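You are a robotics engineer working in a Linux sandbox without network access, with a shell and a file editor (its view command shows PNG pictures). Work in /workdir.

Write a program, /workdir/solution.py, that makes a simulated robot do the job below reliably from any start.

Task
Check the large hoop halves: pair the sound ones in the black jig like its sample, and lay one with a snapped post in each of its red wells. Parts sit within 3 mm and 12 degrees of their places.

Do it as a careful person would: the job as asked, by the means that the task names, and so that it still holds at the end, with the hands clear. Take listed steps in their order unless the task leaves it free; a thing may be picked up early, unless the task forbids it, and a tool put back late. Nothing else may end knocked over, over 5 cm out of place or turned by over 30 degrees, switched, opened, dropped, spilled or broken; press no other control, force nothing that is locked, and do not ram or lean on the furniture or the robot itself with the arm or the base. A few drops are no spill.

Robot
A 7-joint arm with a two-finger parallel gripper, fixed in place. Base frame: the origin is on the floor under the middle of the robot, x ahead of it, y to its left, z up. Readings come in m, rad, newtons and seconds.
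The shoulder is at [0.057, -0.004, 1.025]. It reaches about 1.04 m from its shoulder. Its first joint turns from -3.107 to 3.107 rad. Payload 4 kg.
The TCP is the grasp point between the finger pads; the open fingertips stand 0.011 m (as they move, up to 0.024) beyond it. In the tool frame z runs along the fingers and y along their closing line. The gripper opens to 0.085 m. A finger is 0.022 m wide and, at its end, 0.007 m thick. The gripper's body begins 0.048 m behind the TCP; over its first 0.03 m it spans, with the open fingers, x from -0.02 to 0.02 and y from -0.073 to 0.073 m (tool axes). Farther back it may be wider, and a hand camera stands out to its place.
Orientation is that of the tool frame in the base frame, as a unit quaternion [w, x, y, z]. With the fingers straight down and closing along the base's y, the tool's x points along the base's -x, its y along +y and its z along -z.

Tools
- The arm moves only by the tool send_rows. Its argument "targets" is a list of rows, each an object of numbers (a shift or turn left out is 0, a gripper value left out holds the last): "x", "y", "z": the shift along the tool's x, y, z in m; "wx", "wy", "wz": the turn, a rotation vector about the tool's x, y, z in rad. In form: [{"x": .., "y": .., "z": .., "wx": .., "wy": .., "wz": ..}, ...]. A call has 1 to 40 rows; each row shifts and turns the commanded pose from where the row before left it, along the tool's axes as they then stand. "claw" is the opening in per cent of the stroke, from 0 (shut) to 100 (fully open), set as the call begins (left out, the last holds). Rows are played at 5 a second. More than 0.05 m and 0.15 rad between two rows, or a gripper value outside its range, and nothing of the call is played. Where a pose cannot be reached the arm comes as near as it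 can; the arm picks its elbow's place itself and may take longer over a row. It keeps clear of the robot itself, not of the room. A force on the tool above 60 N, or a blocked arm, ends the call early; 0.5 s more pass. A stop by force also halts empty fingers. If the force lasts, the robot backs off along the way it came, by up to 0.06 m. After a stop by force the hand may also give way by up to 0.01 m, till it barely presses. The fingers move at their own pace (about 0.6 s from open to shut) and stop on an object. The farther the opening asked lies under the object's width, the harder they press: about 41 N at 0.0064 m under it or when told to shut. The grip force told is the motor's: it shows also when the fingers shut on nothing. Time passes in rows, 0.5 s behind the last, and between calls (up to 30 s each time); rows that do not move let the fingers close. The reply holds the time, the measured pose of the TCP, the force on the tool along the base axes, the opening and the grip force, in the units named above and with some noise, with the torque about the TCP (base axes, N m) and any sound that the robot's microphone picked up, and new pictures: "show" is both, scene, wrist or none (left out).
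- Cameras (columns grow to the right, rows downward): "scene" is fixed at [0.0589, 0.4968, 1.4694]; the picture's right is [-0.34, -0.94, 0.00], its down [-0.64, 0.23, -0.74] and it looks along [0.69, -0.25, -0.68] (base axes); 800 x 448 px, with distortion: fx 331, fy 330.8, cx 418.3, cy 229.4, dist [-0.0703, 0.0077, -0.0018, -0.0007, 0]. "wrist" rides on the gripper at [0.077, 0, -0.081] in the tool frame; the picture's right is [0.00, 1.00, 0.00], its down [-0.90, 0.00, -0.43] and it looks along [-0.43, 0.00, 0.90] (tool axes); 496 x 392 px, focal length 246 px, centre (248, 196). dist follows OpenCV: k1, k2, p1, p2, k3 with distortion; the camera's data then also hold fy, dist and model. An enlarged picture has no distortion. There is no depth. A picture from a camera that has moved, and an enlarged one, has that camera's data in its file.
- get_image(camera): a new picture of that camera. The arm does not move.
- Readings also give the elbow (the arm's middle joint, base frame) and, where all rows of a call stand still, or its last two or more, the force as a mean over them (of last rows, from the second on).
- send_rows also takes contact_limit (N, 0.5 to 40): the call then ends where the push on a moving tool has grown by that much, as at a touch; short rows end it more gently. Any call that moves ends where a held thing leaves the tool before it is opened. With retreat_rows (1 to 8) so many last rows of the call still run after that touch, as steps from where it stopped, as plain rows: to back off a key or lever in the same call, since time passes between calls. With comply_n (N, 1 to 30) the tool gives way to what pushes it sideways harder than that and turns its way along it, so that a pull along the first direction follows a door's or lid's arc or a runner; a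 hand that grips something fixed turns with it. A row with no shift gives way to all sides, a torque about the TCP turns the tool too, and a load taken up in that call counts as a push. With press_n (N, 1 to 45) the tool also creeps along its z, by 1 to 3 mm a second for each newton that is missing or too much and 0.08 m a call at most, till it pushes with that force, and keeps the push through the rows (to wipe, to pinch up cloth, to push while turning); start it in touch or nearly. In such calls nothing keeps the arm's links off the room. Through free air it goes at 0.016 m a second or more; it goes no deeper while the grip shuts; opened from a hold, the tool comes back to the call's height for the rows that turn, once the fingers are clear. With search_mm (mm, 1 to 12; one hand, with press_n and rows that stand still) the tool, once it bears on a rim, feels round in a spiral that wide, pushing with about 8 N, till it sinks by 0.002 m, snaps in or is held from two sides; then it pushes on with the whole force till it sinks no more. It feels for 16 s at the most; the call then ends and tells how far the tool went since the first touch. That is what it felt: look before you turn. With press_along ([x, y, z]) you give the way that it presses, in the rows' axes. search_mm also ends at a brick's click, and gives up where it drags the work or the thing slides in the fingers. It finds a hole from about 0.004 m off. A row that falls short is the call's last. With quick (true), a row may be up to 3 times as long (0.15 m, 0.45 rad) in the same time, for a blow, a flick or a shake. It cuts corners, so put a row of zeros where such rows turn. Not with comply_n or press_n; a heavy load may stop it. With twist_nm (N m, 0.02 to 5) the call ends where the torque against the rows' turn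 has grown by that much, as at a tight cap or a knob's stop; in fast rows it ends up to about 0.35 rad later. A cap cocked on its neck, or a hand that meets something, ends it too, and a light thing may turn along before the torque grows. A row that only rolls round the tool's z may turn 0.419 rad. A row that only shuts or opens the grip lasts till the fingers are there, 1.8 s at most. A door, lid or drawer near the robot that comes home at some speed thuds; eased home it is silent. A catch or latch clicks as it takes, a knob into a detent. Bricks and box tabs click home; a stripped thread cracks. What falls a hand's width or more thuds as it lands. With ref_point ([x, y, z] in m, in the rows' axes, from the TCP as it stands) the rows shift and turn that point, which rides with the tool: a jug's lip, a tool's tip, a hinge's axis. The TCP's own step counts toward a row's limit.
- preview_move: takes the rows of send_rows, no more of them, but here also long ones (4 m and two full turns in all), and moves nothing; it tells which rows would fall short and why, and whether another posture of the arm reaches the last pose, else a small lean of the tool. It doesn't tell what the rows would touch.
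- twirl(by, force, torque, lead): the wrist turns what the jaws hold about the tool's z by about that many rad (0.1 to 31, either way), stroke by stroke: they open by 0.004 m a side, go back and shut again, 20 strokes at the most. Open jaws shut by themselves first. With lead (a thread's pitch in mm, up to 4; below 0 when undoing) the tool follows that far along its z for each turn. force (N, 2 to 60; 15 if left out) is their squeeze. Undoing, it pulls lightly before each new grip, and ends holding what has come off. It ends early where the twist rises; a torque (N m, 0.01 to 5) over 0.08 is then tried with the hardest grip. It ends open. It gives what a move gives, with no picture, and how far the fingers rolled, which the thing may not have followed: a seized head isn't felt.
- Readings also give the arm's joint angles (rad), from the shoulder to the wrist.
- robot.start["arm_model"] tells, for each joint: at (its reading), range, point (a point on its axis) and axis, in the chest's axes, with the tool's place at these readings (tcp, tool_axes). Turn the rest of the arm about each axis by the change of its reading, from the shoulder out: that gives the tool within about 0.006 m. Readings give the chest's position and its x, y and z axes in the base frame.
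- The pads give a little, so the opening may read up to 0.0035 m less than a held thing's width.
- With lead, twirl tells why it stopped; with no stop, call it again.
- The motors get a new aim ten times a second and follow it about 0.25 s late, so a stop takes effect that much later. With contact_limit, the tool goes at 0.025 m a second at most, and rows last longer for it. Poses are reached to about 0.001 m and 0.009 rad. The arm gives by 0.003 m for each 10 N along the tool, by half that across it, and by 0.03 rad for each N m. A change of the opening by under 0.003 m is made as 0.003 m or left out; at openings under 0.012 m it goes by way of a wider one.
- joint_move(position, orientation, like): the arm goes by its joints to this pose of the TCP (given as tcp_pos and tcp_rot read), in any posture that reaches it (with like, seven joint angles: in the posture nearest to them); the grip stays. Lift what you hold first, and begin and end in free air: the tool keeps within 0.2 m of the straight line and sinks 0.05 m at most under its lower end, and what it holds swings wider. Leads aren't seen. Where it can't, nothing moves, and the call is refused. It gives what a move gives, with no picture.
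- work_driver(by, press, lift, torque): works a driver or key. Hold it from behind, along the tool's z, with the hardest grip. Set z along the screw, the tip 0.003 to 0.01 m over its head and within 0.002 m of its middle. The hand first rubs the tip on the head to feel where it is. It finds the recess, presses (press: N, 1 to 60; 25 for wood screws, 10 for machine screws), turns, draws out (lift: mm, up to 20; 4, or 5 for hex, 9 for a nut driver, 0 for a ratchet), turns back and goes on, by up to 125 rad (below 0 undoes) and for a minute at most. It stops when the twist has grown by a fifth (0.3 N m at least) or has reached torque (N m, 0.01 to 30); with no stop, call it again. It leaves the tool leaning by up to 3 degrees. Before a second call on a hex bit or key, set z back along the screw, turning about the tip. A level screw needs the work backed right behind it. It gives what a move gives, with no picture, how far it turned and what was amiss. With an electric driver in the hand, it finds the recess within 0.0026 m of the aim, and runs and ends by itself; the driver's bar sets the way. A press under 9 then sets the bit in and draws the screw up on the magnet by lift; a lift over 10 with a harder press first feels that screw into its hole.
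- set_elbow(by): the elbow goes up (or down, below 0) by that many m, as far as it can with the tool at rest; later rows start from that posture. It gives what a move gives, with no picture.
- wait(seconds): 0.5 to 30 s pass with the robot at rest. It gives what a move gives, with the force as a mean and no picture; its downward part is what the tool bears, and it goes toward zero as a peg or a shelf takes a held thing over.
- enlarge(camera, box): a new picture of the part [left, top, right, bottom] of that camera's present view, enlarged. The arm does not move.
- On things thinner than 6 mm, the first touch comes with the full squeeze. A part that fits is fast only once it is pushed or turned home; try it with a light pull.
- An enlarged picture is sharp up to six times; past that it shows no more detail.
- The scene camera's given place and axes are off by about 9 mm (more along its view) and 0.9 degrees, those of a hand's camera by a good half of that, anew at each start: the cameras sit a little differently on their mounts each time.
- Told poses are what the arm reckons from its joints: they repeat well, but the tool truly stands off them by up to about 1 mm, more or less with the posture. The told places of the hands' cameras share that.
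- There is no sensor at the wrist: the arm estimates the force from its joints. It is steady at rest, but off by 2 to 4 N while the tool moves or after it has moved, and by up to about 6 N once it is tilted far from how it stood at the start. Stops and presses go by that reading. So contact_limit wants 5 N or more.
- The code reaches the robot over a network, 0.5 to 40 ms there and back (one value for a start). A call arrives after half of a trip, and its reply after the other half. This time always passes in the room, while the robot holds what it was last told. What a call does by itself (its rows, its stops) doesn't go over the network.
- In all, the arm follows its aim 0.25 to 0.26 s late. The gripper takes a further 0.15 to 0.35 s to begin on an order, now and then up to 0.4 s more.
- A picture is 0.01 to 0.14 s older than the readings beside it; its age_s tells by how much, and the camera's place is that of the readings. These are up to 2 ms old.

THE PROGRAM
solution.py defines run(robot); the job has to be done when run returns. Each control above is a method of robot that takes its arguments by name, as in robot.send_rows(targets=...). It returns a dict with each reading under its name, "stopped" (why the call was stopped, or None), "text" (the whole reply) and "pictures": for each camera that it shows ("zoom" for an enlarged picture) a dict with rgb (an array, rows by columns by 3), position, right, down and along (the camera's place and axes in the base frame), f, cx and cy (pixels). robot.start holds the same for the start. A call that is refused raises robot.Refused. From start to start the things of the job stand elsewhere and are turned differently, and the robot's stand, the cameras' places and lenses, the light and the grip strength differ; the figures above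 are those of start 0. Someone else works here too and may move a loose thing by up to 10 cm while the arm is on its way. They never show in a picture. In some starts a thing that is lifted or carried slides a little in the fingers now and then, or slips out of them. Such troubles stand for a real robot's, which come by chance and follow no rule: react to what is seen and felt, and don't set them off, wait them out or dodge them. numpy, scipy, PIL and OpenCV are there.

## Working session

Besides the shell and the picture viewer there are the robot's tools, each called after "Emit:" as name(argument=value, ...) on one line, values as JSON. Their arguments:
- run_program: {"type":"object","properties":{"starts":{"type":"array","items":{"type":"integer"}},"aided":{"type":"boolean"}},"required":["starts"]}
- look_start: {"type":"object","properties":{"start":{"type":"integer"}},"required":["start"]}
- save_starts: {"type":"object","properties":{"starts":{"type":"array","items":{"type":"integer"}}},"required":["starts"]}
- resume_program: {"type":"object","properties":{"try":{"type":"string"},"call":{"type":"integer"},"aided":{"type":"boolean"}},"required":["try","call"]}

Start 0 reads:
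t: 0.0
tcp_pos: [0.3548, -0.3652, 1.0415]
tcp_rot: [0.0, 0.0, 1.0, 0.0]
wrist_force: [0.0, 0.0, 0.0]
ft_torque: [0.0, 0.0, 0.0]
gripper_width: 0.0853
finger_force: 0.1
joint angles: [-0.618, 0.403, 0.424, 1.389, -0.166, 1.382, -2.1]
elbow: [0.1931, -0.102, 1.4108]
chest position: [-0.0001, -0.0, 1.025]
chest axes: [[1.0, 0.0004, 0.0], [-0.0004, 1.0, 0.0], [0.0, 0.0, 1.0]]
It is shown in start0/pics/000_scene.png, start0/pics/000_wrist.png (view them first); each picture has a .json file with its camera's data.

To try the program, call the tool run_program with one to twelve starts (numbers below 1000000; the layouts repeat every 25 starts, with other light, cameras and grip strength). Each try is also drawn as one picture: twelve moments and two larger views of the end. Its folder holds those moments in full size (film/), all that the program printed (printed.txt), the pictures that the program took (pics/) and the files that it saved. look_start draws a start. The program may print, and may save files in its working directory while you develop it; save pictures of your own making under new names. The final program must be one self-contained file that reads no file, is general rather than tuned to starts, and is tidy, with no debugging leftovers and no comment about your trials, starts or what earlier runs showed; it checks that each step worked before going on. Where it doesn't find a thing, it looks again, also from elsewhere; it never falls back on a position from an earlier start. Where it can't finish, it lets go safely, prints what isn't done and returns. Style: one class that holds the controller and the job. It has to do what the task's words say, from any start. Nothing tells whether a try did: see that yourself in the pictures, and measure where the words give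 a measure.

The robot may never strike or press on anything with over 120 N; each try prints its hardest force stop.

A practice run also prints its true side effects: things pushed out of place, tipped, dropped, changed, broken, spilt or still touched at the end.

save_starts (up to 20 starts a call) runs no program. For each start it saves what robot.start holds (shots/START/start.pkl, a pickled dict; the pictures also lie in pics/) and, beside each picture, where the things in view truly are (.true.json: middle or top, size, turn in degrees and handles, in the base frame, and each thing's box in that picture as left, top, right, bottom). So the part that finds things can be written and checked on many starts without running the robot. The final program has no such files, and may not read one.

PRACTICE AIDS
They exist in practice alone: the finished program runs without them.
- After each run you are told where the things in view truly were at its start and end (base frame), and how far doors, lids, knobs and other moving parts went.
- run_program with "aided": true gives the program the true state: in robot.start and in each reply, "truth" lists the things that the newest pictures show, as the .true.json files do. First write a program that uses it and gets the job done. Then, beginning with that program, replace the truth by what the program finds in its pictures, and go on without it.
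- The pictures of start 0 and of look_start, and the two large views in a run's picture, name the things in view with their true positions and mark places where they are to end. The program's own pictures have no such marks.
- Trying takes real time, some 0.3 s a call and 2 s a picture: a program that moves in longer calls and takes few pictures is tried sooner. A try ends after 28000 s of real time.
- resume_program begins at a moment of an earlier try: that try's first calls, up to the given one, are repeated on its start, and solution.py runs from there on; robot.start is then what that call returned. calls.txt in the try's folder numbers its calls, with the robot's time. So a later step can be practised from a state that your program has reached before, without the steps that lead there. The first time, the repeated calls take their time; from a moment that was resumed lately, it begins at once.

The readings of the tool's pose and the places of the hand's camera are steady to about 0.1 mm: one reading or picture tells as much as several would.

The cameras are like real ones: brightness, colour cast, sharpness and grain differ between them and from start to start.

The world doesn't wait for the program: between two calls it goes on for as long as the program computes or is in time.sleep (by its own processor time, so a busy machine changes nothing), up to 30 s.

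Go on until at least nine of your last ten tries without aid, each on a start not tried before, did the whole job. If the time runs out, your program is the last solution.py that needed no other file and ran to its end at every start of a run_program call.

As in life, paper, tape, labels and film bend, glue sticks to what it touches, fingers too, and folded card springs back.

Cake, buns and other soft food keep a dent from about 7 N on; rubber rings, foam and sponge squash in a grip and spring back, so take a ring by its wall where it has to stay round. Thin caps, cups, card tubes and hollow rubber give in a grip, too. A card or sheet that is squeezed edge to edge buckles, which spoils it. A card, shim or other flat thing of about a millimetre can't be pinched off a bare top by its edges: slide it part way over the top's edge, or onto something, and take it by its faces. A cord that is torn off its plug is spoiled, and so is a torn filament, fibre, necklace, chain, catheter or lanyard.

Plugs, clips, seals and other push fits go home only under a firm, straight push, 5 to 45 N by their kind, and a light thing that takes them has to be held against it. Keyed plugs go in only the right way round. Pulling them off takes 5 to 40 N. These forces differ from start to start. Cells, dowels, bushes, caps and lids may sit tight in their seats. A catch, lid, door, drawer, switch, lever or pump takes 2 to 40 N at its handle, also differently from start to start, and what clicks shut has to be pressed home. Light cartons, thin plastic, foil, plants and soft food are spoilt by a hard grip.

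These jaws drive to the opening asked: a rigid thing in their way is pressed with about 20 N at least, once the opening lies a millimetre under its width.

```bash
cd /workdir; ls -laR . | head -50; cat start0/pics/*.json; nproc; python3 -c "import cv2,scipy,numpy;print(cv2.__version__,scipy.__version__,numpy.__version__)"
```

```text
.:
total 16
drwxr-xr-x  4 agent agent 4096 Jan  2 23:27 .
drwxr-xr-x 22 root  root  4096 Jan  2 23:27 ..
drwxr-xr-x  2 agent agent 4096 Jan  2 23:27 pics
drwxr-xr-x  3 agent agent 4096 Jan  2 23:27 start0

./pics:
total 8
drwxr-xr-x 2 agent agent 4096 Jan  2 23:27 .
drwxr-xr-x 4 agent agent 4096 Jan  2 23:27 ..

./start0:
total 12
drwxr-xr-x 3 agent agent 4096 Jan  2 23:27 .
drwxr-xr-x 4 agent agent 4096 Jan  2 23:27 ..
drwxr-xr-x 2 agent agent 4096 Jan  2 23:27 pics

./start0/pics:
total 808
drwxr-xr-x 2 agent agent   4096 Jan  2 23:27 .
drwxr-xr-x 3 agent agent   4096 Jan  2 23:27 ..
-rw-r--r-- 1 agent agent    278 Jan  1  1970 000_scene.json
-rw-r--r-- 1 agent agent 541392 Jan  1  1970 000_scene.png
-rw-r--r-- 1 agent agent    197 Jan  1  1970 000_wrist.json
-rw-r--r-- 1 agent agent 262187 Jan  1  1970 000_wrist.png
{"position": [0.0589, 0.4968, 1.4694], "right": [-0.336, -0.9419, 0.0], "down": [-0.6378, 0.2275, -0.7358], "along": [0.6931, -0.2472, -0.6772], "f": 331.0, "cx": 418.3, "cy": 229.4, "fy": 330.8, "dist": [-0.0703, 0.0077, -0.0018, -0.0007, 0], "model": "radial", "age_s": 0.102}{"position": [0.2771, -0.3657, 1.1241], "right": [-0.0004, 1.0, 0.0013], "down": [0.9022, -0.0002, 0.4313], "along": [0.4313, 0.0014, -0.9022], "f": 245.7, "cx": 248.0, "cy": 196.0, "age_s": 0.115}2
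4.12.0 1.16.1 2.3.5
```

View /workdir/start0/pics/000_scene.png

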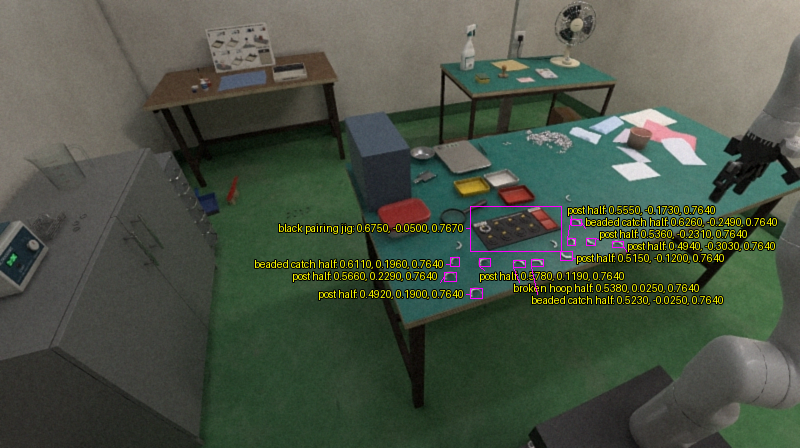

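View /workdir/start0/pics/000_wrist.png

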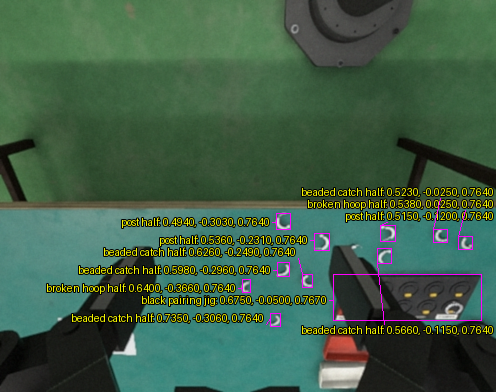

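Emit:
save_starts(starts=[0,1,2,3,4,5,6,7,8,9,10,11,12,13,14,15,16,17,18,19])

```text
shots/0: start.pkl, pics/000_scene.true.json, pics/000_wrist.true.json
shots/1: start.pkl, pics/000_scene.true.json, pics/000_wrist.true.json
shots/2: start.pkl, pics/000_scene.true.json, pics/000_wrist.true.json
shots/3: start.pkl, pics/000_scene.true.json, pics/000_wrist.true.json
shots/4: start.pkl, pics/000_scene.true.json, pics/000_wrist.true.json
shots/5: start.pkl, pics/000_scene.true.json, pics/000_wrist.true.json
shots/6: start.pkl, pics/000_scene.true.json, pics/000_wrist.true.json
shots/7: start.pkl, pics/000_scene.true.json, pics/000_wrist.true.json
shots/8: start.pkl, pics/000_scene.true.json, pics/000_wrist.true.json
shots/9: start.pkl, pics/000_scene.true.json, pics/000_wrist.true.json
shots/10: start.pkl, pics/000_scene.true.json, pics/000_wrist.true.json
shots/11: start.pkl, pics/000_scene.true.json, pics/000_wrist.true.json
shots/12: start.pkl, pics/000_scene.true.json, pics/000_wrist.true.json
shots/13: start.pkl, pics/000_scene.true.json, pics/000_wrist.true.json
shots/14: start.pkl, pics/000_scene.true.json, pics/000_wrist.true.json
shots/15: start.pkl, pics/000_scene.true.json, pics/000_wrist.true.json
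shots/16: start.pkl, pics/000_scene.true.json, pics/000_wrist.true.json
shots/17: start.pkl, pics/000_scene.true.json, pics/000_wrist.true.json
shots/18: start.pkl, pics/000_scene.true.json, pics/000_wrist.true.json
shots/19: start.pkl, pics/000_scene.true.json, pics/000_wrist.true.json
```

```bash
cd /workdir; ls -R shots | head -30; cat shots/0/pics/*scene.true.json
```

```text
shots:
0
1
10
11
12
13
14
15
16
17
18
19
2
3
4
5
6
7
8
9

shots/0:
pics
start.pkl

shots/0/pics:
000_scene.json
000_scene.png
000_scene.true.json
{"time_s": 0.0, "things": [{"name": "black pairing jig", "centre": [0.675, -0.05, 0.767], "size": [0.266, 0.122, 0.014], "yaw": -90.0, "tilt": 0, "foot_top_z": [0.76, 0.774], "box": [470, 206, 561, 251]}, {"name": "post half", "centre": [0.515, -0.12, 0.764], "size": [0.021, 0.031, 0.008], "yaw": -65.0, "tilt": 0, "foot_top_z": [0.76, 0.768], "box": [560, 251, 572, 260]}, {"name": "beaded catch half", "centre": [0.611, 0.196, 0.764], "size": [0.019, 0.03, 0.008], "yaw": 50.0, "tilt": 0, "foot_top_z": [0.76, 0.768], "box": [450, 257, 459, 266]}, {"name": "post half", "centre": [0.578, 0.119, 0.764], "size": [0.021, 0.031, 0.008], "yaw": -179.0, "tilt": 0, "foot_top_z": [0.76, 0.768], "box": [479, 258, 490, 266]}, {"name": "broken hoop half", "centre": [0.538, 0.025, 0.764], "size": [0.019, 0.029, 0.008], "yaw": 117.0, "tilt": 0, "foot_top_z": [0.76, 0.768], "box": [513, 260, 525, 267]}, {"name": "beaded catch half", "centre": [0.523, -0.025, 0.764], "size": [0.019, 0.03, 0.008], "yaw": -30.0, "tilt": 0, "foot_top_z": [0.76, 0.768], "box": [531, 259, 543, 266]}, {"name": "post half", "centre": [0.566, 0.229, 0.764], "size": [0.021, 0.031, 0.008], "yaw": 176.0, "tilt": 0, "foot_top_z": [0.76, 0.768], "box": [444, 272, 456, 281]}, {"name": "post half", "centre":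 [0.492, 0.19, 0.764], "size": [0.021, 0.031, 0.008], "yaw": -178.0, "tilt": 0, "foot_top_z": [0.76, 0.768], "box": [470, 288, 482, 298]}, {"name": "beaded catch half", "centre": [0.735, -0.306, 0.764], "size": [0.019, 0.03, 0.008], "yaw": 82.0, "tilt": 0, "foot_top_z": [0.76, 0.768]}, {"name": "post half", "centre": [0.536, -0.231, 0.764], "size": [0.021, 0.031, 0.008], "yaw": -99.0, "tilt": 0, "foot_top_z": [0.76, 0.768], "box": [586, 238, 595, 245]}, {"name": "beaded catch half", "centre": [0.626, -0.249, 0.764], "size": [0.019, 0.03, 0.008], "yaw": -49.0, "tilt": 0, "foot_top_z": [0.76, 0.768], "box": [571, 219, 581, 225]}, {"name": "post half", "centre": [0.555, -0.173, 0.764], "size": [0.021, 0.031, 0.008], "yaw": 67.0, "tilt": 0, "foot_top_z": [0.76, 0.768], "box": [567, 238, 575, 245]}, {"name": "beaded catch half", "centre": [0.566, -0.115, 0.764], "size": [0.019, 0.03, 0.008], "yaw": -89.0, "tilt": 0, "foot_top_z": [0.76, 0.768]}, {"name": "broken hoop half", "centre": [0.64, -0.366, 0.764], "size": [0.019, 0.029, 0.008], "yaw": 65.0, "tilt": 0, "foot_top_z": [0.76, 0.768]}, {"name": "post half", "centre": [0.494, -0.303, 0.764], "size": [0.021, 0.031, 0.008], "yaw": 116.0, "tilt": 0, "foot_top_z": [0.76, 0.768], "box": [612, 241, 623, 247]}, {"name": "beaded catch half", "centre": [0.598, -0.296, 0.764], "size": [0.019, 0.03, 0.008], "yaw": 74.0, "tilt": 0, "foot_top_z": [0.76, 0.768]}]}
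```

```bash
cd /workdir; cat > an.py <<'E'
import json,pickle,collections,numpy as np
for s in range(20):
    t=json.load(open(f'shots/{s}/pics/000_scene.true.json'))['things']
    w=json.load(open(f'shots/{s}/pics/000_wrist.true.json'))['things']
    st=pickle.load(open(f'shots/{s}/start.pkl','rb'))
    print(s,np.round(st['tcp_pos'],3),np.round(st['tcp_rot'],2),np.round(st['pictures']['scene']['position'],2),np.round(st['pictures']['scene']['along'],2),dict(collections.Counter((x['name'],tuple(x['size'])) for x in t)),len(w))
    j=[x for x in t if 'jig' in x['name']]
    c=np.array([x['centre'] for x in t if 'jig' not in x['name']])
    print('    ',j,c.min(0),c.max(0))
print({k:v for k,v in st.items() if k!='pictures'})
print({k:{a:b for a,b in v.items() if a!='rgb'} for k,v in st['pictures'].items()})
E
python3 an.py
```

```text
0 [ 0.355 -0.365  1.042] [0. 0. 1. 0.] [0.06 0.5  1.47] [ 0.69 -0.25 -0.68] {('black pairing jig', (0.266, 0.122, 0.014)): 1, ('post half', (0.021, 0.031, 0.008)): 7, ('beaded catch half', (0.019, 0.03, 0.008)): 6, ('broken hoop half', (0.019, 0.029, 0.008)): 2} 16
     [{'name': 'black pairing jig', 'centre': [0.675, -0.05, 0.767], 'size': [0.266, 0.122, 0.014], 'yaw': -90.0, 'tilt': 0, 'foot_top_z': [0.76, 0.774], 'box': [470, 206, 561, 251]}] [ 0.492 -0.366  0.764] [0.735 0.229 0.764]
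1 [ 0.497 -0.141  1.039] [ 0. -0.  1.  0.] [0.22 0.64 1.31] [ 0.27 -0.8  -0.54] {('black pairing jig', (0.266, 0.122, 0.014)): 1, ('post half', (0.021, 0.031, 0.008)): 7, ('beaded catch half', (0.019, 0.03, 0.008)): 6, ('broken hoop half', (0.019, 0.029, 0.008)): 2} 16
     [{'name': 'black pairing jig', 'centre': [0.675, 0.0, 0.767], 'size': [0.266, 0.122, 0.014], 'yaw': -90.0, 'tilt': 0, 'foot_top_z': [0.76, 0.774], 'box': [257, 220, 366, 301]}] [ 0.529 -0.34   0.764] [0.781 0.348 0.764]
2 [ 0.363 -0.382  1.022] [0. 0. 1. 0.] [0.23 0.64 1.47] [ 0.8  -0.4  -0.44] {('black pairing jig', (0.266, 0.122, 0.014)): 1, ('post half', (0.021, 0.031, 0.008)): 7, ('beaded catch half', (0.019, 0.03, 0.008)): 6, ('broken hoop half', (0.019, 0.029, 0.008)): 2} 16
     [{'name': 'black pairing jig', 'centre': [0.675, -0.05, 0.767], 'size': [0.266, 0.122, 0.014], 'yaw': -90.0, 'tilt': 0, 'foot_top_z': [0.76, 0.774], 'box': [513, 313, 609, 373]}] [ 0.5   -0.419  0.764] [0.838 0.294 0.764]
3 [ 0.432 -0.329  1.053] [0. 0. 1. 0.] [0.06 0.64 1.31] [ 0.41 -0.73 -0.55] {('black pairing jig', (0.266, 0.122, 0.014)): 1, ('post half', (0.021, 0.031, 0.008)): 7, ('beaded catch half', (0.019, 0.03, 0.008)): 6, ('broken hoop half', (0.019, 0.029, 0.008)): 2} 16
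     [{'name': 'black pairing jig', 'centre': [0.725, -0.05, 0.767], 'size': [0.266, 0.122, 0.014], 'yaw': -90.0, 'tilt': 0, 'foot_top_z': [0.76, 0.774], 'box': [260, 193, 365, 252]}] [ 0.562 -0.355  0.764] [0.893 0.33  0.764]
4 [0.479 0.327 1.012] [0. 0. 1. 0.] [ 0.23 -0.49  1.31] [ 0.49  0.59 -0.64] {('black pairing jig', (0.266, 0.122, 0.014)): 1, ('post half', (0.021, 0.031, 0.008)): 7, ('beaded catch half', (0.019, 0.03, 0.008)): 6, ('broken hoop half', (0.019, 0.029, 0.008)): 2} 16
     [{'name': 'black pairing jig', 'centre': [0.675, -0.05, 0.767], 'size': [0.266, 0.122, 0.014], 'yaw': -90.0, 'tilt': 0, 'foot_top_z': [0.76, 0.774], 'box': [383, 200, 507, 289]}] [ 0.502 -0.375  0.764] [0.805 0.333 0.764]
5 [0.46  0.246 1.074] [-0.  0.  1.  0.] [0.06 0.65 1.47] [ 0.76  0.12 -0.64] {('black pairing jig', (0.266, 0.122, 0.014)): 1, ('post half', (0.021, 0.031, 0.008)): 7, ('beaded catch half', (0.019, 0.03, 0.008)): 6, ('broken hoop half', (0.019, 0.029, 0.008)): 2} 16
     [{'name': 'black pairing jig', 'centre': [0.625, 0.3, 0.767], 'size': [0.266, 0.122, 0.014], 'yaw': -90.0, 'tilt': 0, 'foot_top_z': [0.76, 0.774], 'box': [542, 289, 665, 345]}] [ 0.446 -0.056  0.764] [0.714 0.67  0.764]
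6 [0.437 0.14  1.039] [ 0. -0.  1. -0.] [ 0.06 -0.5   1.47] [ 0.86 -0.1  -0.5 ] {('black pairing jig', (0.266, 0.122, 0.014)): 1, ('post half', (0.021, 0.031, 0.008)): 7, ('beaded catch half', (0.019, 0.03, 0.008)): 6, ('broken hoop half', (0.019, 0.029, 0.008)): 2} 16
     [{'name': 'black pairing jig', 'centre': [0.725, 0.0, 0.767], 'size': [0.266, 0.122, 0.014], 'yaw': -90.0, 'tilt': 0, 'foot_top_z': [0.76, 0.774], 'box': [163, 310, 271, 354]}] [ 0.562 -0.286  0.764] [0.751 0.382 0.764]
7 [-0.017  0.43   1.044] [0. 0. 1. 0.] [0.05 0.64 1.47] [ 0.04 -0.59 -0.81] {('black pairing jig', (0.266, 0.122, 0.014)): 1, ('post half', (0.021, 0.031, 0.008)): 7, ('beaded catch half', (0.019, 0.03, 0.008)): 6, ('broken hoop half', (0.019, 0.029, 0.008)): 2} 16
     [{'name': 'black pairing jig', 'centre': [0.371, 0.513, 0.767], 'size': [0.266, 0.122, 0.014], 'yaw': -45.0, 'tilt': 0, 'foot_top_z': [0.76, 0.774], 'box': [241, 297, 344, 426]}] [0.057 0.242 0.764] [0.621 0.689 0.764]
8 [0.436 0.146 1.072] [0. 0. 1. 0.] [ 0.22 -0.64  1.47] [ 0.18  0.78 -0.59] {('black pairing jig', (0.266, 0.122, 0.014)): 1, ('post half', (0.021, 0.031, 0.008)): 7, ('beaded catch half', (0.019, 0.03, 0.008)): 6, ('broken hoop half', (0.019, 0.029, 0.008)): 2} 16
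     [{'name': 'black pairing jig', 'centre': [0.725, 0.05, 0.767], 'size': [0.266, 0.122, 0.014], 'yaw': -90.0, 'tilt': 0, 'foot_top_z': [0.76, 0.774], 'box': [507, 234, 595, 308]}] [ 0.547 -0.327  0.764] [0.887 0.362 0.764]
9 [ 0.465 -0.103  1.068] [-0.  0.  1.  0.] [ 0.06 -0.64  1.47] [ 0.73  0.59 -0.34] {('black pairing jig', (0.266, 0.122, 0.014)): 1, ('post half', (0.021, 0.031, 0.008)): 7, ('beaded catch half', (0.019, 0.03, 0.008)): 6, ('broken hoop half', (0.019, 0.029, 0.008)): 2} 16
     [{'name': 'black pairing jig', 'centre': [0.675, 0.05, 0.767], 'size': [0.266, 0.122, 0.014], 'yaw': -90.0, 'tilt': 0, 'foot_top_z': [0.76, 0.774], 'box': [314, 330, 413, 393]}] [ 0.518 -0.301  0.764] [0.846 0.365 0.764]
10 [ 0.442 -0.126  1.102] [-0. -0.  1. -0.] [ 0.06 -0.64  1.31] [ 0.4   0.85 -0.35] {('black pairing jig', (0.266, 0.122, 0.014)): 1, ('beaded catch half', (0.019, 0.03, 0.008)): 5, ('post half', (0.021, 0.031, 0.008)): 4, ('broken hoop half', (0.019, 0.029, 0.008)): 1} 11
     [{'name': 'black pairing jig', 'centre': [0.575, 0.15, 0.767], 'size': [0.266, 0.122, 0.014], 'yaw': -90.0, 'tilt': 0, 'foot_top_z': [0.76, 0.774], 'box': [427, 270, 506, 321]}] [ 0.423 -0.217  0.764] [0.697 0.268 0.764]
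11 [0.551 0.011 1.002] [0. 0. 1. 0.] [0.06 0.65 1.31] [ 0.85 -0.3  -0.43] {('black pairing jig', (0.266, 0.122, 0.014)): 1, ('post half', (0.021, 0.031, 0.008)): 7, ('beaded catch half', (0.019, 0.03, 0.008)): 7, ('broken hoop half', (0.019, 0.029, 0.008)): 1} 16
     [{'name': 'black pairing jig', 'centre': [0.675, -0.05, 0.767], 'size': [0.266, 0.122, 0.014], 'yaw': -90.0, 'tilt': 0, 'foot_top_z': [0.76, 0.774], 'box': [515, 263, 615, 305]}] [ 0.502 -0.371  0.764] [0.767 0.324 0.764]
12 [0.339 0.31  1.009] [ 0. -0.  1.  0.] [ 0.22 -0.64  1.31] [ 0.17  0.79 -0.58] {('black pairing jig', (0.266, 0.122, 0.014)): 1, ('post half', (0.021, 0.031, 0.008)): 7, ('beaded catch half', (0.019, 0.03, 0.008)): 6, ('broken hoop half', (0.019, 0.029, 0.008)): 2} 16
     [{'name': 'black pairing jig', 'centre': [0.675, 0.05, 0.767], 'size': [0.266, 0.122, 0.014], 'yaw': -90.0, 'tilt': 0, 'foot_top_z': [0.76, 0.774], 'box': [504, 189, 610, 266]}] [ 0.488 -0.269  0.764] [0.877 0.449 0.764]
13 [0.423 0.039 1.079] [0. 0. 1. 0.] [ 0.05 -0.64  1.47] [-0.05  0.74 -0.66] {('black pairing jig', (0.266, 0.122, 0.014)): 1, ('post half', (0.021, 0.031, 0.008)): 7, ('beaded catch half', (0.019, 0.03, 0.008)): 6, ('broken hoop half', (0.019, 0.029, 0.008)): 2} 16
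     [{'name': 'black pairing jig', 'centre': [0.675, -0.05, 0.767], 'size': [0.266, 0.122, 0.014], 'yaw': -90.0, 'tilt': 0, 'foot_top_z': [0.76, 0.774], 'box': [619, 251, 706, 335]}] [ 0.511 -0.358  0.764] [0.758 0.252 0.764]
14 [ 0.396 -0.224  1.095] [-0.  0.  1.  0.] [0.22 0.49 1.31] [ 0.31 -0.79 -0.53] {('black pairing jig', (0.266, 0.122, 0.014)): 1, ('post half', (0.021, 0.031, 0.008)): 7, ('beaded catch half', (0.019, 0.03, 0.008)): 6, ('broken hoop half', (0.019, 0.029, 0.008)): 2} 16
     [{'name': 'black pairing jig', 'centre': [0.725, -0.05, 0.767], 'size': [0.266, 0.122, 0.014], 'yaw': -90.0, 'tilt': 0, 'foot_top_z': [0.76, 0.774], 'box': [255, 236, 362, 314]}] [ 0.566 -0.412  0.764] [0.78  0.286 0.764]
15 [0.481 0.26  0.999] [0. 0. 1. 0.] [ 0.06 -0.5   1.47] [ 0.81 -0.02 -0.59] {('black pairing jig', (0.266, 0.122, 0.014)): 1, ('post half', (0.021, 0.031, 0.008)): 6, ('beaded catch half', (0.019, 0.03, 0.008)): 5, ('broken hoop half', (0.019, 0.029, 0.008)): 1, ('lid', (0.15, 0.11, 0.017)): 1, ('packing box', (0.142, 0.102, 0.053)): 1, ('magnifying glass', (0.19, 0.083, 0.018)): 1} 16
     [{'name': 'black pairing jig', 'centre': [0.625, -0.1, 0.767], 'size': [0.266, 0.122, 0.014], 'yaw': -90.0, 'tilt': 0, 'foot_top_z': [0.76, 0.774], 'box': [227, 289, 329, 326]}] [ 0.453 -0.323  0.764] [0.755 0.23  0.811]
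16 [0.363 0.248 1.075] [0. 0. 1. 0.] [ 0.4  -0.49  1.31] [-0.15  0.73 -0.67] {('black pairing jig', (0.266, 0.122, 0.014)): 1, ('post half', (0.021, 0.031, 0.008)): 7, ('beaded catch half', (0.019, 0.03, 0.008)): 6, ('broken hoop half', (0.019, 0.029, 0.008)): 2} 16
     [{'name': 'black pairing jig', 'centre': [0.675, 0.0, 0.767], 'size': [0.266, 0.122, 0.014], 'yaw': -90.0, 'tilt': 0, 'foot_top_z': [0.76, 0.774], 'box': [544, 238, 621, 337]}] [ 0.502 -0.362  0.764] [0.827 0.362 0.764]
17 [ 0.541 -0.053  1.006] [ 0. -0.  1. -0.] [ 0.06 -0.65  1.47] [ 0.71  0.2  -0.67] {('black pairing jig', (0.266, 0.122, 0.014)): 1, ('post half', (0.021, 0.031, 0.008)): 7, ('beaded catch half', (0.019, 0.03, 0.008)): 5, ('broken hoop half', (0.019, 0.029, 0.008)): 2, ('broken parts tray', (0.11, 0.08, 0.02)): 1} 16
     [{'name': 'black pairing jig', 'centre': [0.675, 0.0, 0.767], 'size': [0.266, 0.122, 0.014], 'yaw': -90.0, 'tilt': 0, 'foot_top_z': [0.76, 0.774], 'box': [214, 209, 311, 253]}] [ 0.494 -0.389  0.764] [0.81  0.316 0.77 ]
18 [ 0.489 -0.139  1.019] [ 0. -0.  1.  0.] [0.23 0.65 1.31] [ 0.83 -0.39 -0.41] {('black pairing jig', (0.266, 0.122, 0.014)): 1, ('post half', (0.021, 0.031, 0.008)): 7, ('beaded catch half', (0.019, 0.03, 0.008)): 6, ('broken hoop half', (0.019, 0.029, 0.008)): 2} 16
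     [{'name': 'black pairing jig', 'centre': [0.725, -0.1, 0.767], 'size': [0.266, 0.122, 0.014], 'yaw': -90.0, 'tilt': 0, 'foot_top_z': [0.76, 0.774], 'box': [542, 280, 648, 332]}] [ 0.547 -0.463  0.764] [0.785 0.228 0.764]
19 [ 0.476 -0.262  1.014] [ 0. -0.  1.  0.] [0.23 0.65 1.31] [ 0.81 -0.35 -0.47] {('black pairing jig', (0.266, 0.122, 0.014)): 1, ('post half', (0.021, 0.031, 0.008)): 7, ('beaded catch half', (0.019, 0.03, 0.008)): 6, ('broken hoop half', (0.019, 0.029, 0.008)): 2} 16
     [{'name': 'black pairing jig', 'centre': [0.725, -0.05, 0.767], 'size': [0.266, 0.122, 0.014], 'yaw': -90.0, 'tilt': 0, 'foot_top_z': [0.76, 0.774], 'box': [535, 259, 641, 309]}] [ 0.532 -0.401  0.764] [0.767 0.308 0.764]
{'stopped': None, 'text': 't: 0.0\ntcp_pos: [0.4762, -0.2622, 1.0136]\ntcp_rot: [0.001, -0.001, 1.0, 0.0]\nwrist_force: [0.0, 0.0, 0.0]\nft_torque: [0.0, 0.0, 0.0]\ngripper_width: 0.0853\nfinger_force: 0.1\njoint angles: [-0.251, 0.483, 0.508, 1.377, -0.236, 1.34, -2.377]\nelbow: [0.25, -0.0548, 1.396]\nchest position: [0.0001, -0.0001, 1.0248]\nchest axes: [[1.0, 0.0, 0.0], [0.0, 1.0, 0.0], [0.0, 0.0, 1.0]]', 't': 0.0, 'tcp_pos': [0.4762, -0.2622, 1.0136], 'tcp_rot': [0.001, -0.001, 1.0, 0.0], 'wrist_force': [0.0, 0.0, 0.0], 'ft_torque': [0.0, 0.0, 0.0], 'gripper_width': 0.0853, 'finger_force': 0.1, 'joint angles': [-0.251, 0.483, 0.508, 1.377, -0.236, 1.34, -2.377], 'elbow': [0.25, -0.0548, 1.396], 'chest position': [0.0001, -0.0001, 1.0248], 'chest axes': [[1.0, 0.0, 0.0], [0.0, 1.0, 0.0], [0.0, 0.0, 1.0]], 'arm_model': {'at': [-0.25115, 0.48293, 0.50824, 1.37689, -0.23492, 1.34006, -2.37679], 'range': [[-3.05433, 3.05433], [-2.19911, 2.19911], [-3.05433, 3.05433], [0.03491, 2.53073], [-3.05433, 3.05433], [-2.04204, 2.04204], [-3.05433, 3.05433]], 'point': [[0.06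, 0.0, -0.1284], [0.0587, -0.0052, 0.0], [0.1517, -0.0357, 0.1863], [0.2504, -0.0552, 0.3712], [0.401, -0.1909, 0.3224], [0.4756, -0.2621, 0.2983], [0.476, -0.2621, 0.1309]], 'axis': [[0.0, 0.0, 1.0], [0.2486, 0.9686, 0.0], [-0.4497, 0.1154, -0.8857], [0.6346, 0.739, -0.2259], [-0.7034, 0.6735, 0.2273], [0.6917, 0.7222, 0.0007], [-0.0015, 0.0005, 1.0]], 'slides': [False, False, False, False, False, False, False], 'tcp': [0.4762, -0.2621, -0.0112], 'tool_axes': [[-1.0, -0.001, -0.0015], [-0.001, 1.0, -0.0005], [0.0015, -0.0005, -1.0]]}}
{'scene': {'position': array([0.2304, 0.6455, 1.312 ]), 'right': array([-0.3942, -0.919 ,  0.    ]), 'down': array([-0.43  ,  0.1845, -0.8838]), 'along': array([ 0.8122, -0.3484, -0.4679]), 'f': 337.0, 'cx': 418.3, 'cy': 229.4, 'fy': 336.8, 'dist': array([-0.0703,  0.0077, -0.0018, -0.0007,  0.    ]), 'model': 'radial', 'age_s': 0.05}, 'wrist': {'position': array([ 0.3984, -0.2625,  1.0962]), 'right': array([-0.002 ,  1.    , -0.0021]), 'down': array([0.9024, 0.0027, 0.431 ]), 'along': array([ 0.431 , -0.001 , -0.9024]), 'f': 245.7, 'cx': 248.0, 'cy': 196.0, 'age_s': 0.045}}
```

Emit:
look_start(start=1)

```text
t: 0.0
tcp_pos: [0.4967, -0.141, 1.039]
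tcp_rot: [0.001, -0.001, 1.0, 0.0]
wrist_force: [0.0, 0.0, 0.0]
ft_torque: [0.0, 0.0, 0.0]
gripper_width: 0.0853
finger_force: 0.0
joint angles: [0.199, 0.431, 0.792, 1.442, -0.307, 1.395, -2.539]
elbow: [0.238, 0.0289, 1.405]
chest position: [-0.0, -0.0002, 1.0247]
chest axes: [[1.0, 0.0004, 0.0], [-0.0004, 1.0, 0.0], [0.0, 0.0, 1.0]]
pictures: runs/002_start1/pics/000_scene.png, runs/002_start1/pics/000_wrist.png
```

View /workdir/runs/002_start1/pics/000_wrist.png

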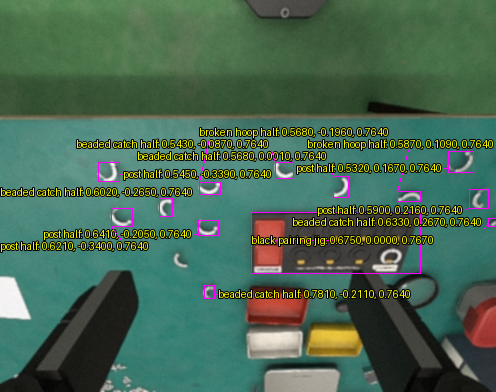

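View /workdir/runs/002_start1/pics/000_scene.png

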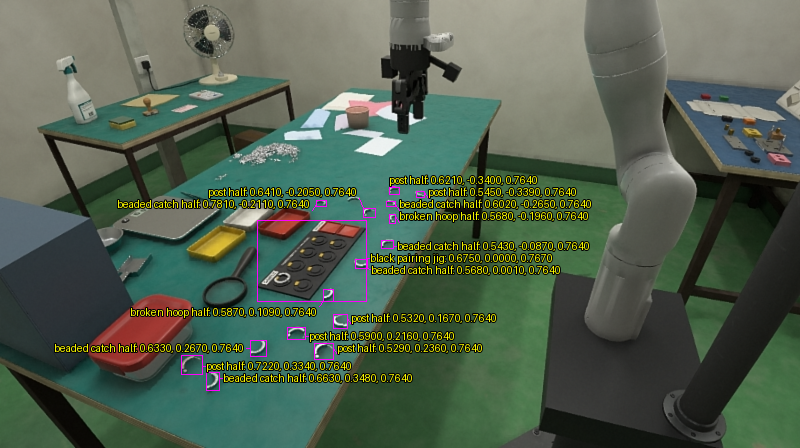

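```bash
cd /workdir; cat > mont.py <<'E'
import pickle,numpy as np,cv2
ims=[pickle.load(open(f'shots/{s}/start.pkl','rb'))['pictures']['wrist']['rgb'] for s in range(20)]
m=np.vstack([np.hstack(ims[i*4:i*4+4]) for i in range(5)])
cv2.imwrite('/tmp/m.png',m[...,::-1])
E
python3 mont.py
```

```text
(no output)
```

View /tmp/m.png

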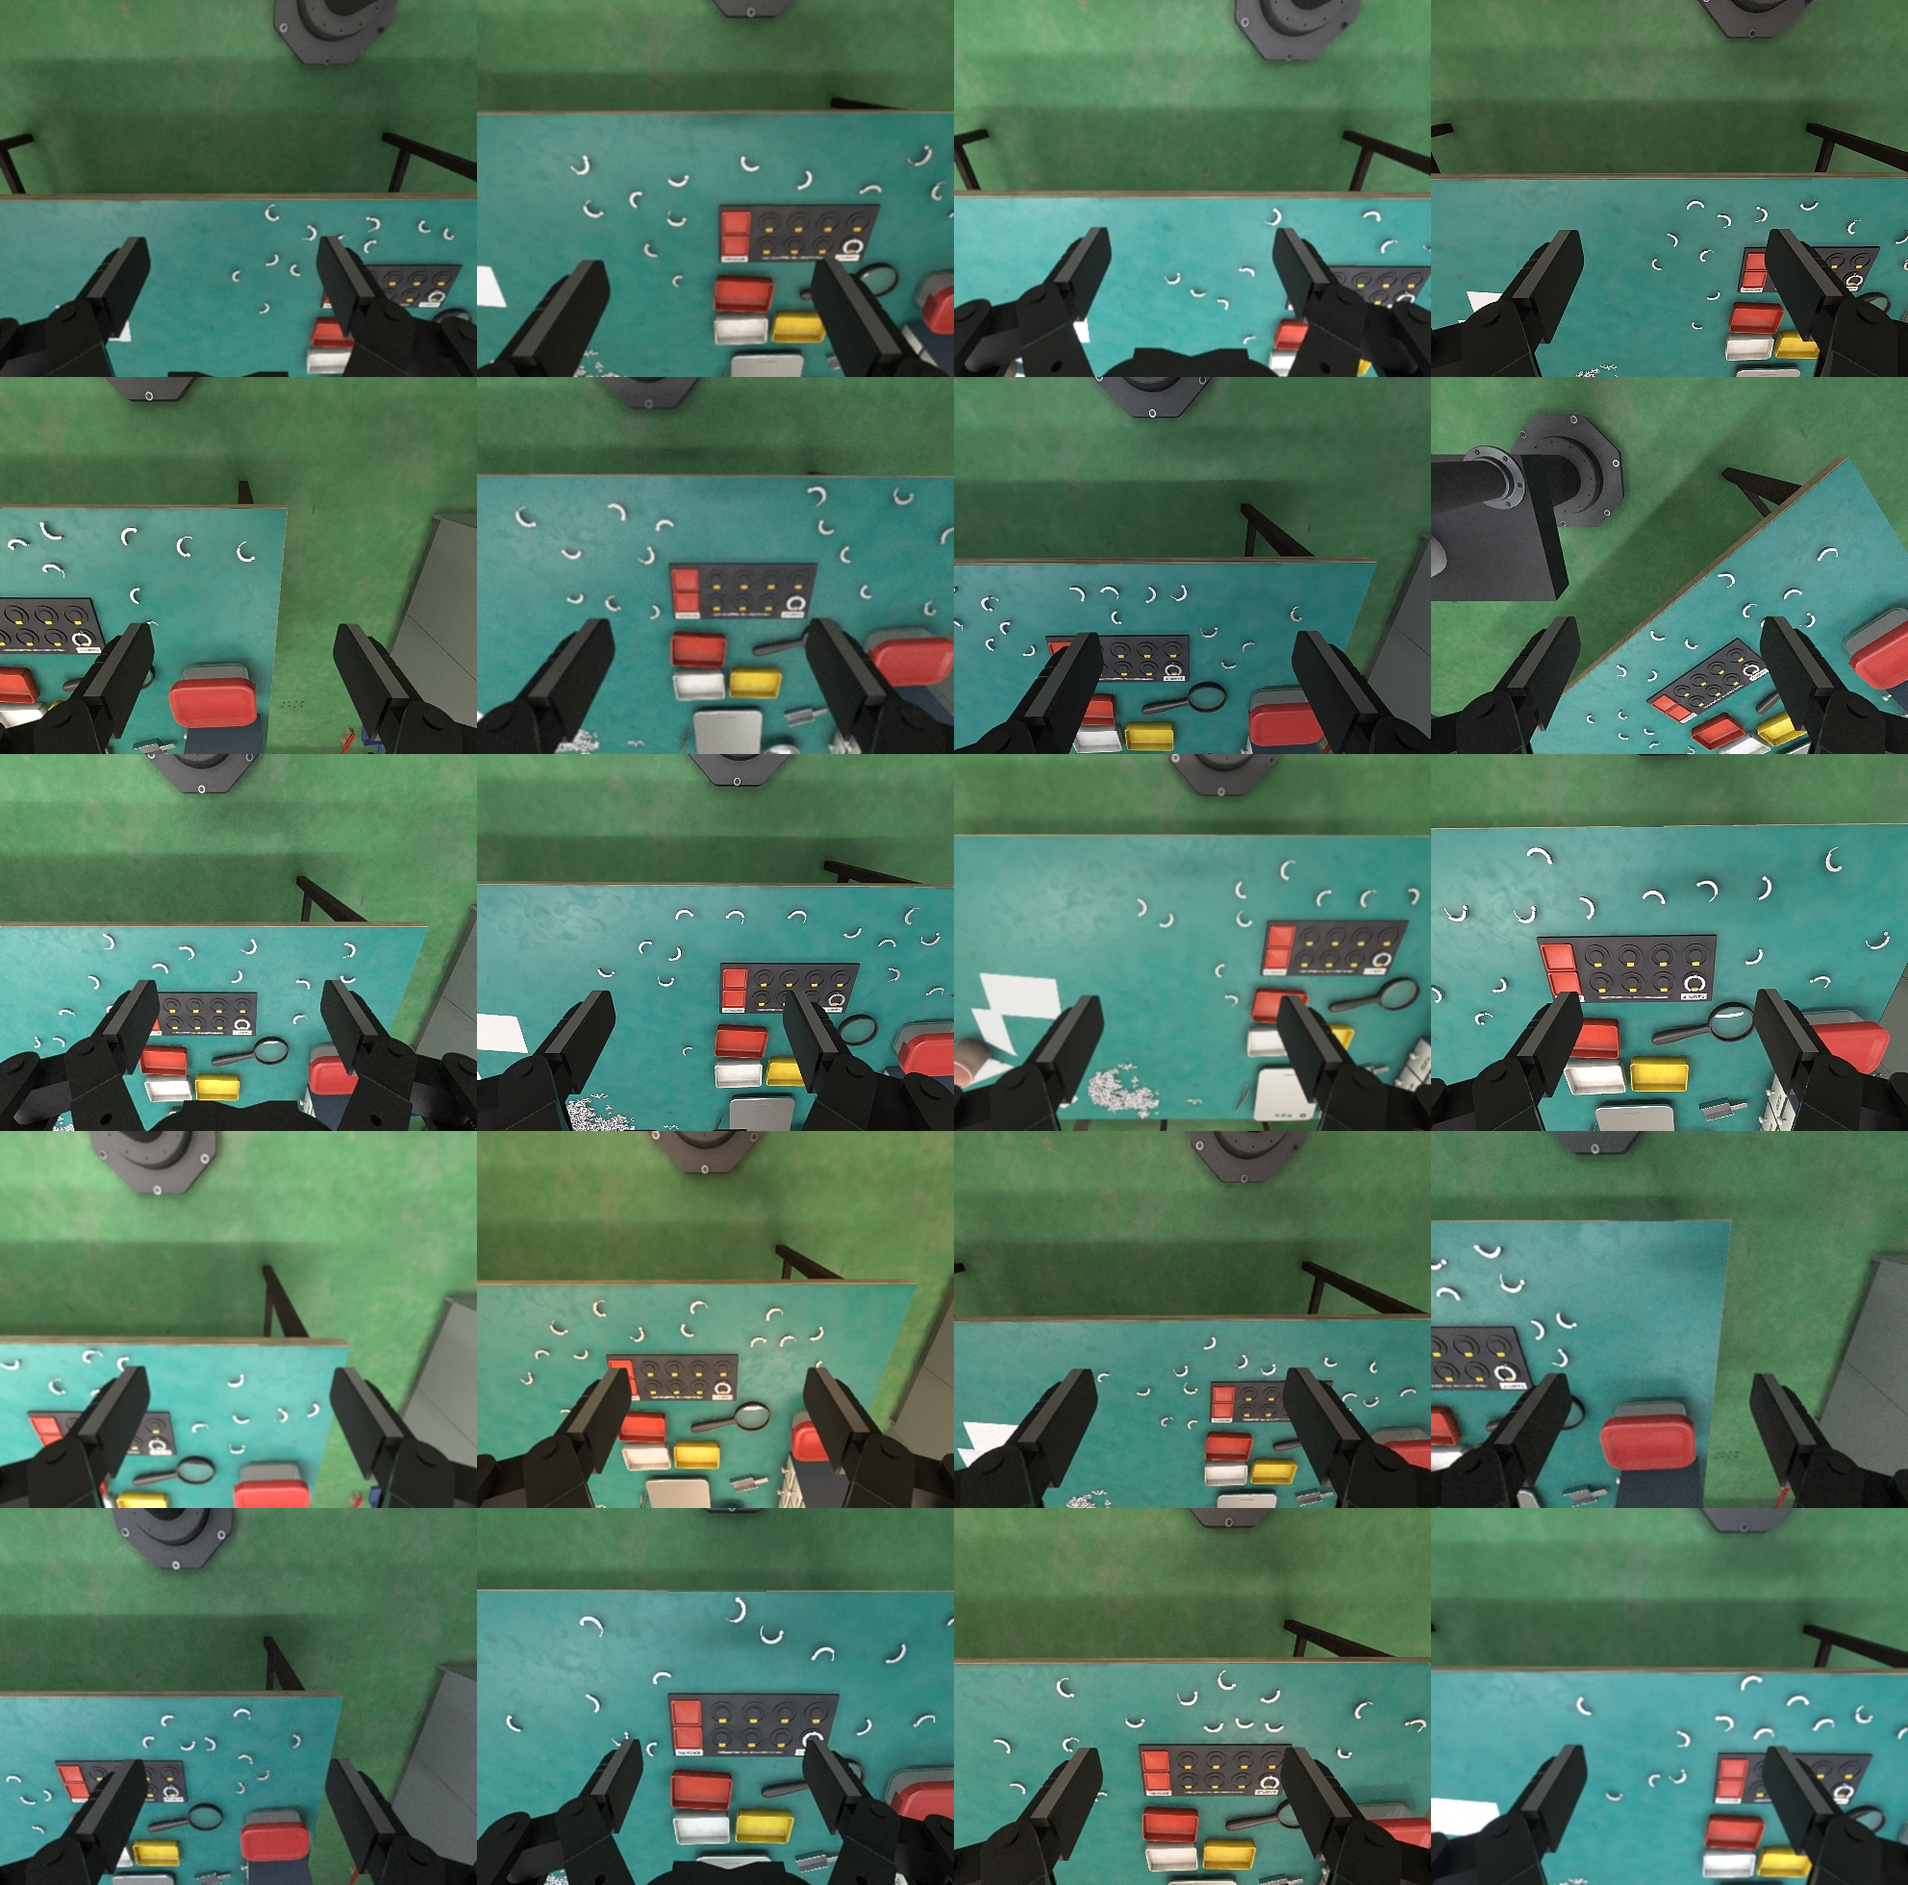

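```bash
cd /workdir; cat > an.py <<'E'
import json,pickle,collections,numpy as np
from scipy.spatial.transform import Rotation as Ro
for s in range(20):
    st=pickle.load(open(f'shots/{s}/start.pkl','rb'))
    R=Ro.from_quat(st['tcp_rot'],scalar_first=True).as_matrix();p=np.array(st['tcp_pos']);w=st['pictures']['wrist']
    print(s,np.round(R.T@(w['position']-p),4),np.round(R.T@w['along'],3),np.round(R.T@w['right'],3),w['f'],w['rgb'].shape, w.get('dist'))
names=collections.Counter()
for s in range(20):
  for c in('scene','wrist'):
    for x in json.load(open(f'shots/{s}/pics/000_{c}.true.json'))['things']: names[x['name'],tuple(x['size']),x['tilt'],tuple(x['foot_top_z'])]+=1
print(names)
E
python3 an.py
cat > solution.py <<'E'
import numpy as np, pickle
from scipy.spatial.transform import Rotation as Ro
def down(yaw,pitch=0):
    return Ro.from_euler('z',yaw).as_matrix()@np.diag([-1.,1,-1])@Ro.from_euler('y',pitch).as_matrix()
class C:
    def __init__(s,robot):
        s.r=robot; s.last=robot.start; s.log=[]
    def pose(s):
        return np.array(s.last['tcp_pos']),Ro.from_quat(s.last['tcp_rot'],scalar_first=True).as_matrix()
    def go(s,p,R,**kw):
        p0,R0=s.pose()
        rv=Ro.from_matrix(R0.T@R).as_rotvec(); d=np.array(p)-p0
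        n=int(max(np.linalg.norm(d)/0.045,np.linalg.norm(rv)/0.14))+1
        rows=[];Rc=R0
        for i in range(n):
            rows.append(dict(zip(('x','y','z','wx','wy','wz'),map(float,np.r_[Rc.T@d/n,rv/n]))))
            Rc=Rc@Ro.from_rotvec(rv/n).as_matrix()
        s.last=s.r.send_rows(targets=rows+[{'x':0}],**kw)
        print(np.round(p,4),s.last['text'])
        return s.last
    def zoom(s,box,tag):
        r=s.r.enlarge(camera='wrist',box=box); s.log.append((tag,r)); print(tag,r['text'],{k:v for k,v in r['pictures']['zoom'].items() if k!='rgb'},r['pictures']['zoom']['rgb'].shape)
def run(robot):
    c=C(robot); T=robot.start['truth']; print(T)
    th=T['things'] if isinstance(T,dict) and 'things' in T else T
    p,R=c.pose(); w=robot.start['pictures']['wrist']
    cp=R.T@(w['position']-p); al=R.T@w['along']; pitch=np.arctan2(-al[0],al[2])
    def cam(xyz,yaw=0,extra=0):
        R=down(yaw,pitch+extra); r=c.go(np.array(xyz)-R@cp,R,show='wrist'); c.log.append(('full',r))
    cam([0.675,0.0,0.96])
    for b in ([60,100,250,250],[246,100,436,250],[60,180,250,330],[246,180,436,330]): c.zoom(b,'jig')
    cam([0.695,0.1,0.92])
    c.zoom([198,156,298,236],'sample')
    cam([0.695,0.05,0.92])
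    c.zoom([198,156,298,236],'nest')
    cam([0.62,0.1,0.89],0,-0.6)
    c.zoom([188,146,308,246],'sample')
    cam([0.62,0.05,0.89],0,-0.6)
    c.zoom([188,146,308,246],'nest')
    cam([0.60,-0.1,0.89],0,-0.6)
    c.zoom([128,100,368,290],'well')
    for xy in ([0.543,-0.087],[0.568,-0.196],[0.532,0.167]):
        cam([*xy,0.91]); c.zoom([206,163,290,229],'part')
        cam([xy[0]-0.08,xy[1],0.88],0,-0.6); c.zoom([206,163,290,229],'part')
    pickle.dump(c.log,open('log.pkl','wb'))
E
```

```text
0 [ 0.0777 -0.0005 -0.0826] [-0.431  0.001  0.902] [ 0.     1.    -0.001] 245.7 (392, 496, 3) None
1 [ 0.0773 -0.0003 -0.0829] [-0.428 -0.002  0.904] [-0.002  1.     0.002] 245.7 (392, 496, 3) None
2 [ 0.0776 -0.0006 -0.083 ] [-0.43   0.001  0.903] [ 0.001  1.    -0.   ] 245.7 (392, 496, 3) None
3 [ 0.0779 -0.0003 -0.0829] [-0.43   0.002  0.903] [ 0.001  1.    -0.002] 245.7 (392, 496, 3) None
4 [ 0.0779 -0.0003 -0.083 ] [-0.429 -0.001  0.903] [0.001 1.    0.002] 245.7 (392, 496, 3) None
5 [ 0.0777 -0.0003 -0.0827] [-0.431 -0.002  0.902] [-0.001  1.     0.001] 245.7 (392, 496, 3) None
6 [ 0.0778 -0.0004 -0.0827] [-0.43  -0.001  0.903] [-0.001  1.     0.001] 245.7 (392, 496, 3) None
7 [ 0.0779 -0.0001 -0.0826] [-0.431 -0.002  0.902] [-0.001  1.     0.001] 245.7 (392, 496, 3) None
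8 [ 0.0775 -0.0001 -0.0829] [-0.43   0.     0.903] [-0.  1. -0.] 245.7 (392, 496, 3) None
9 [ 0.0779 -0.0005 -0.0827] [-0.431 -0.001  0.902] [-0.002  1.    -0.   ] 245.7 (392, 496, 3) None
10 [ 0.0778 -0.0004 -0.0827] [-0.431  0.001  0.902] [ 0.     1.    -0.001] 245.7 (392, 496, 3) None
11 [ 0.0777 -0.0004 -0.0824] [-0.431  0.     0.902] [-0.  1. -0.] 245.7 (392, 496, 3) None
12 [ 0.0776 -0.0003 -0.0826] [-0.431 -0.001  0.902] [-0.002  1.     0.   ] 245.7 (392, 496, 3) None
13 [ 0.078  -0.0003 -0.0827] [-0.43  -0.001  0.903] [-0.001  1.     0.001] 245.7 (392, 496, 3) None
14 [ 0.0778 -0.0006 -0.0827] [-0.43  -0.002  0.903] [-0.     1.     0.001] 245.7 (392, 496, 3) None
15 [ 0.0779 -0.0001 -0.0826] [-0.43  -0.     0.903] [0.    1.    0.001] 245.7 (392, 496, 3) None
16 [ 0.0778 -0.0006 -0.0828] [-0.431 -0.001  0.902] [0.    1.    0.001] 245.7 (392, 496, 3) None
17 [ 0.0777 -0.0006 -0.0828] [-0.43  -0.001  0.903] [-0.002  1.     0.001] 245.7 (392, 496, 3) None
18 [ 0.0778 -0.0002 -0.0825] [-0.43   0.001  0.903] [-0.001  1.    -0.001] 245.7 (392, 496, 3) None
19 [ 0.0776 -0.0001 -0.0828] [-0.429 -0.002  0.903] [0.    1.    0.002] 245.7 (392, 496, 3) None
Counter({('post half', (0.021, 0.031, 0.008), 0, (0.76, 0.768)): 272, ('beaded catch half', (0.019, 0.03, 0.008), 0, (0.76, 0.768)): 236, ('broken hoop half', (0.019, 0.029, 0.008), 0, (0.76, 0.768)): 74, ('black pairing jig', (0.266, 0.122, 0.014), 0, (0.76, 0.774)): 40, ('lid', (0.15, 0.11, 0.017), 0, (0.803, 0.82)): 2, ('packing box', (0.142, 0.102, 0.053), 0, (0.76, 0.813)): 2, ('magnifying glass', (0.19, 0.083, 0.018), 0, (0.76, 0.778)): 2, ('broken parts tray', (0.11, 0.08, 0.02), 0, (0.76, 0.78)): 2})
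```

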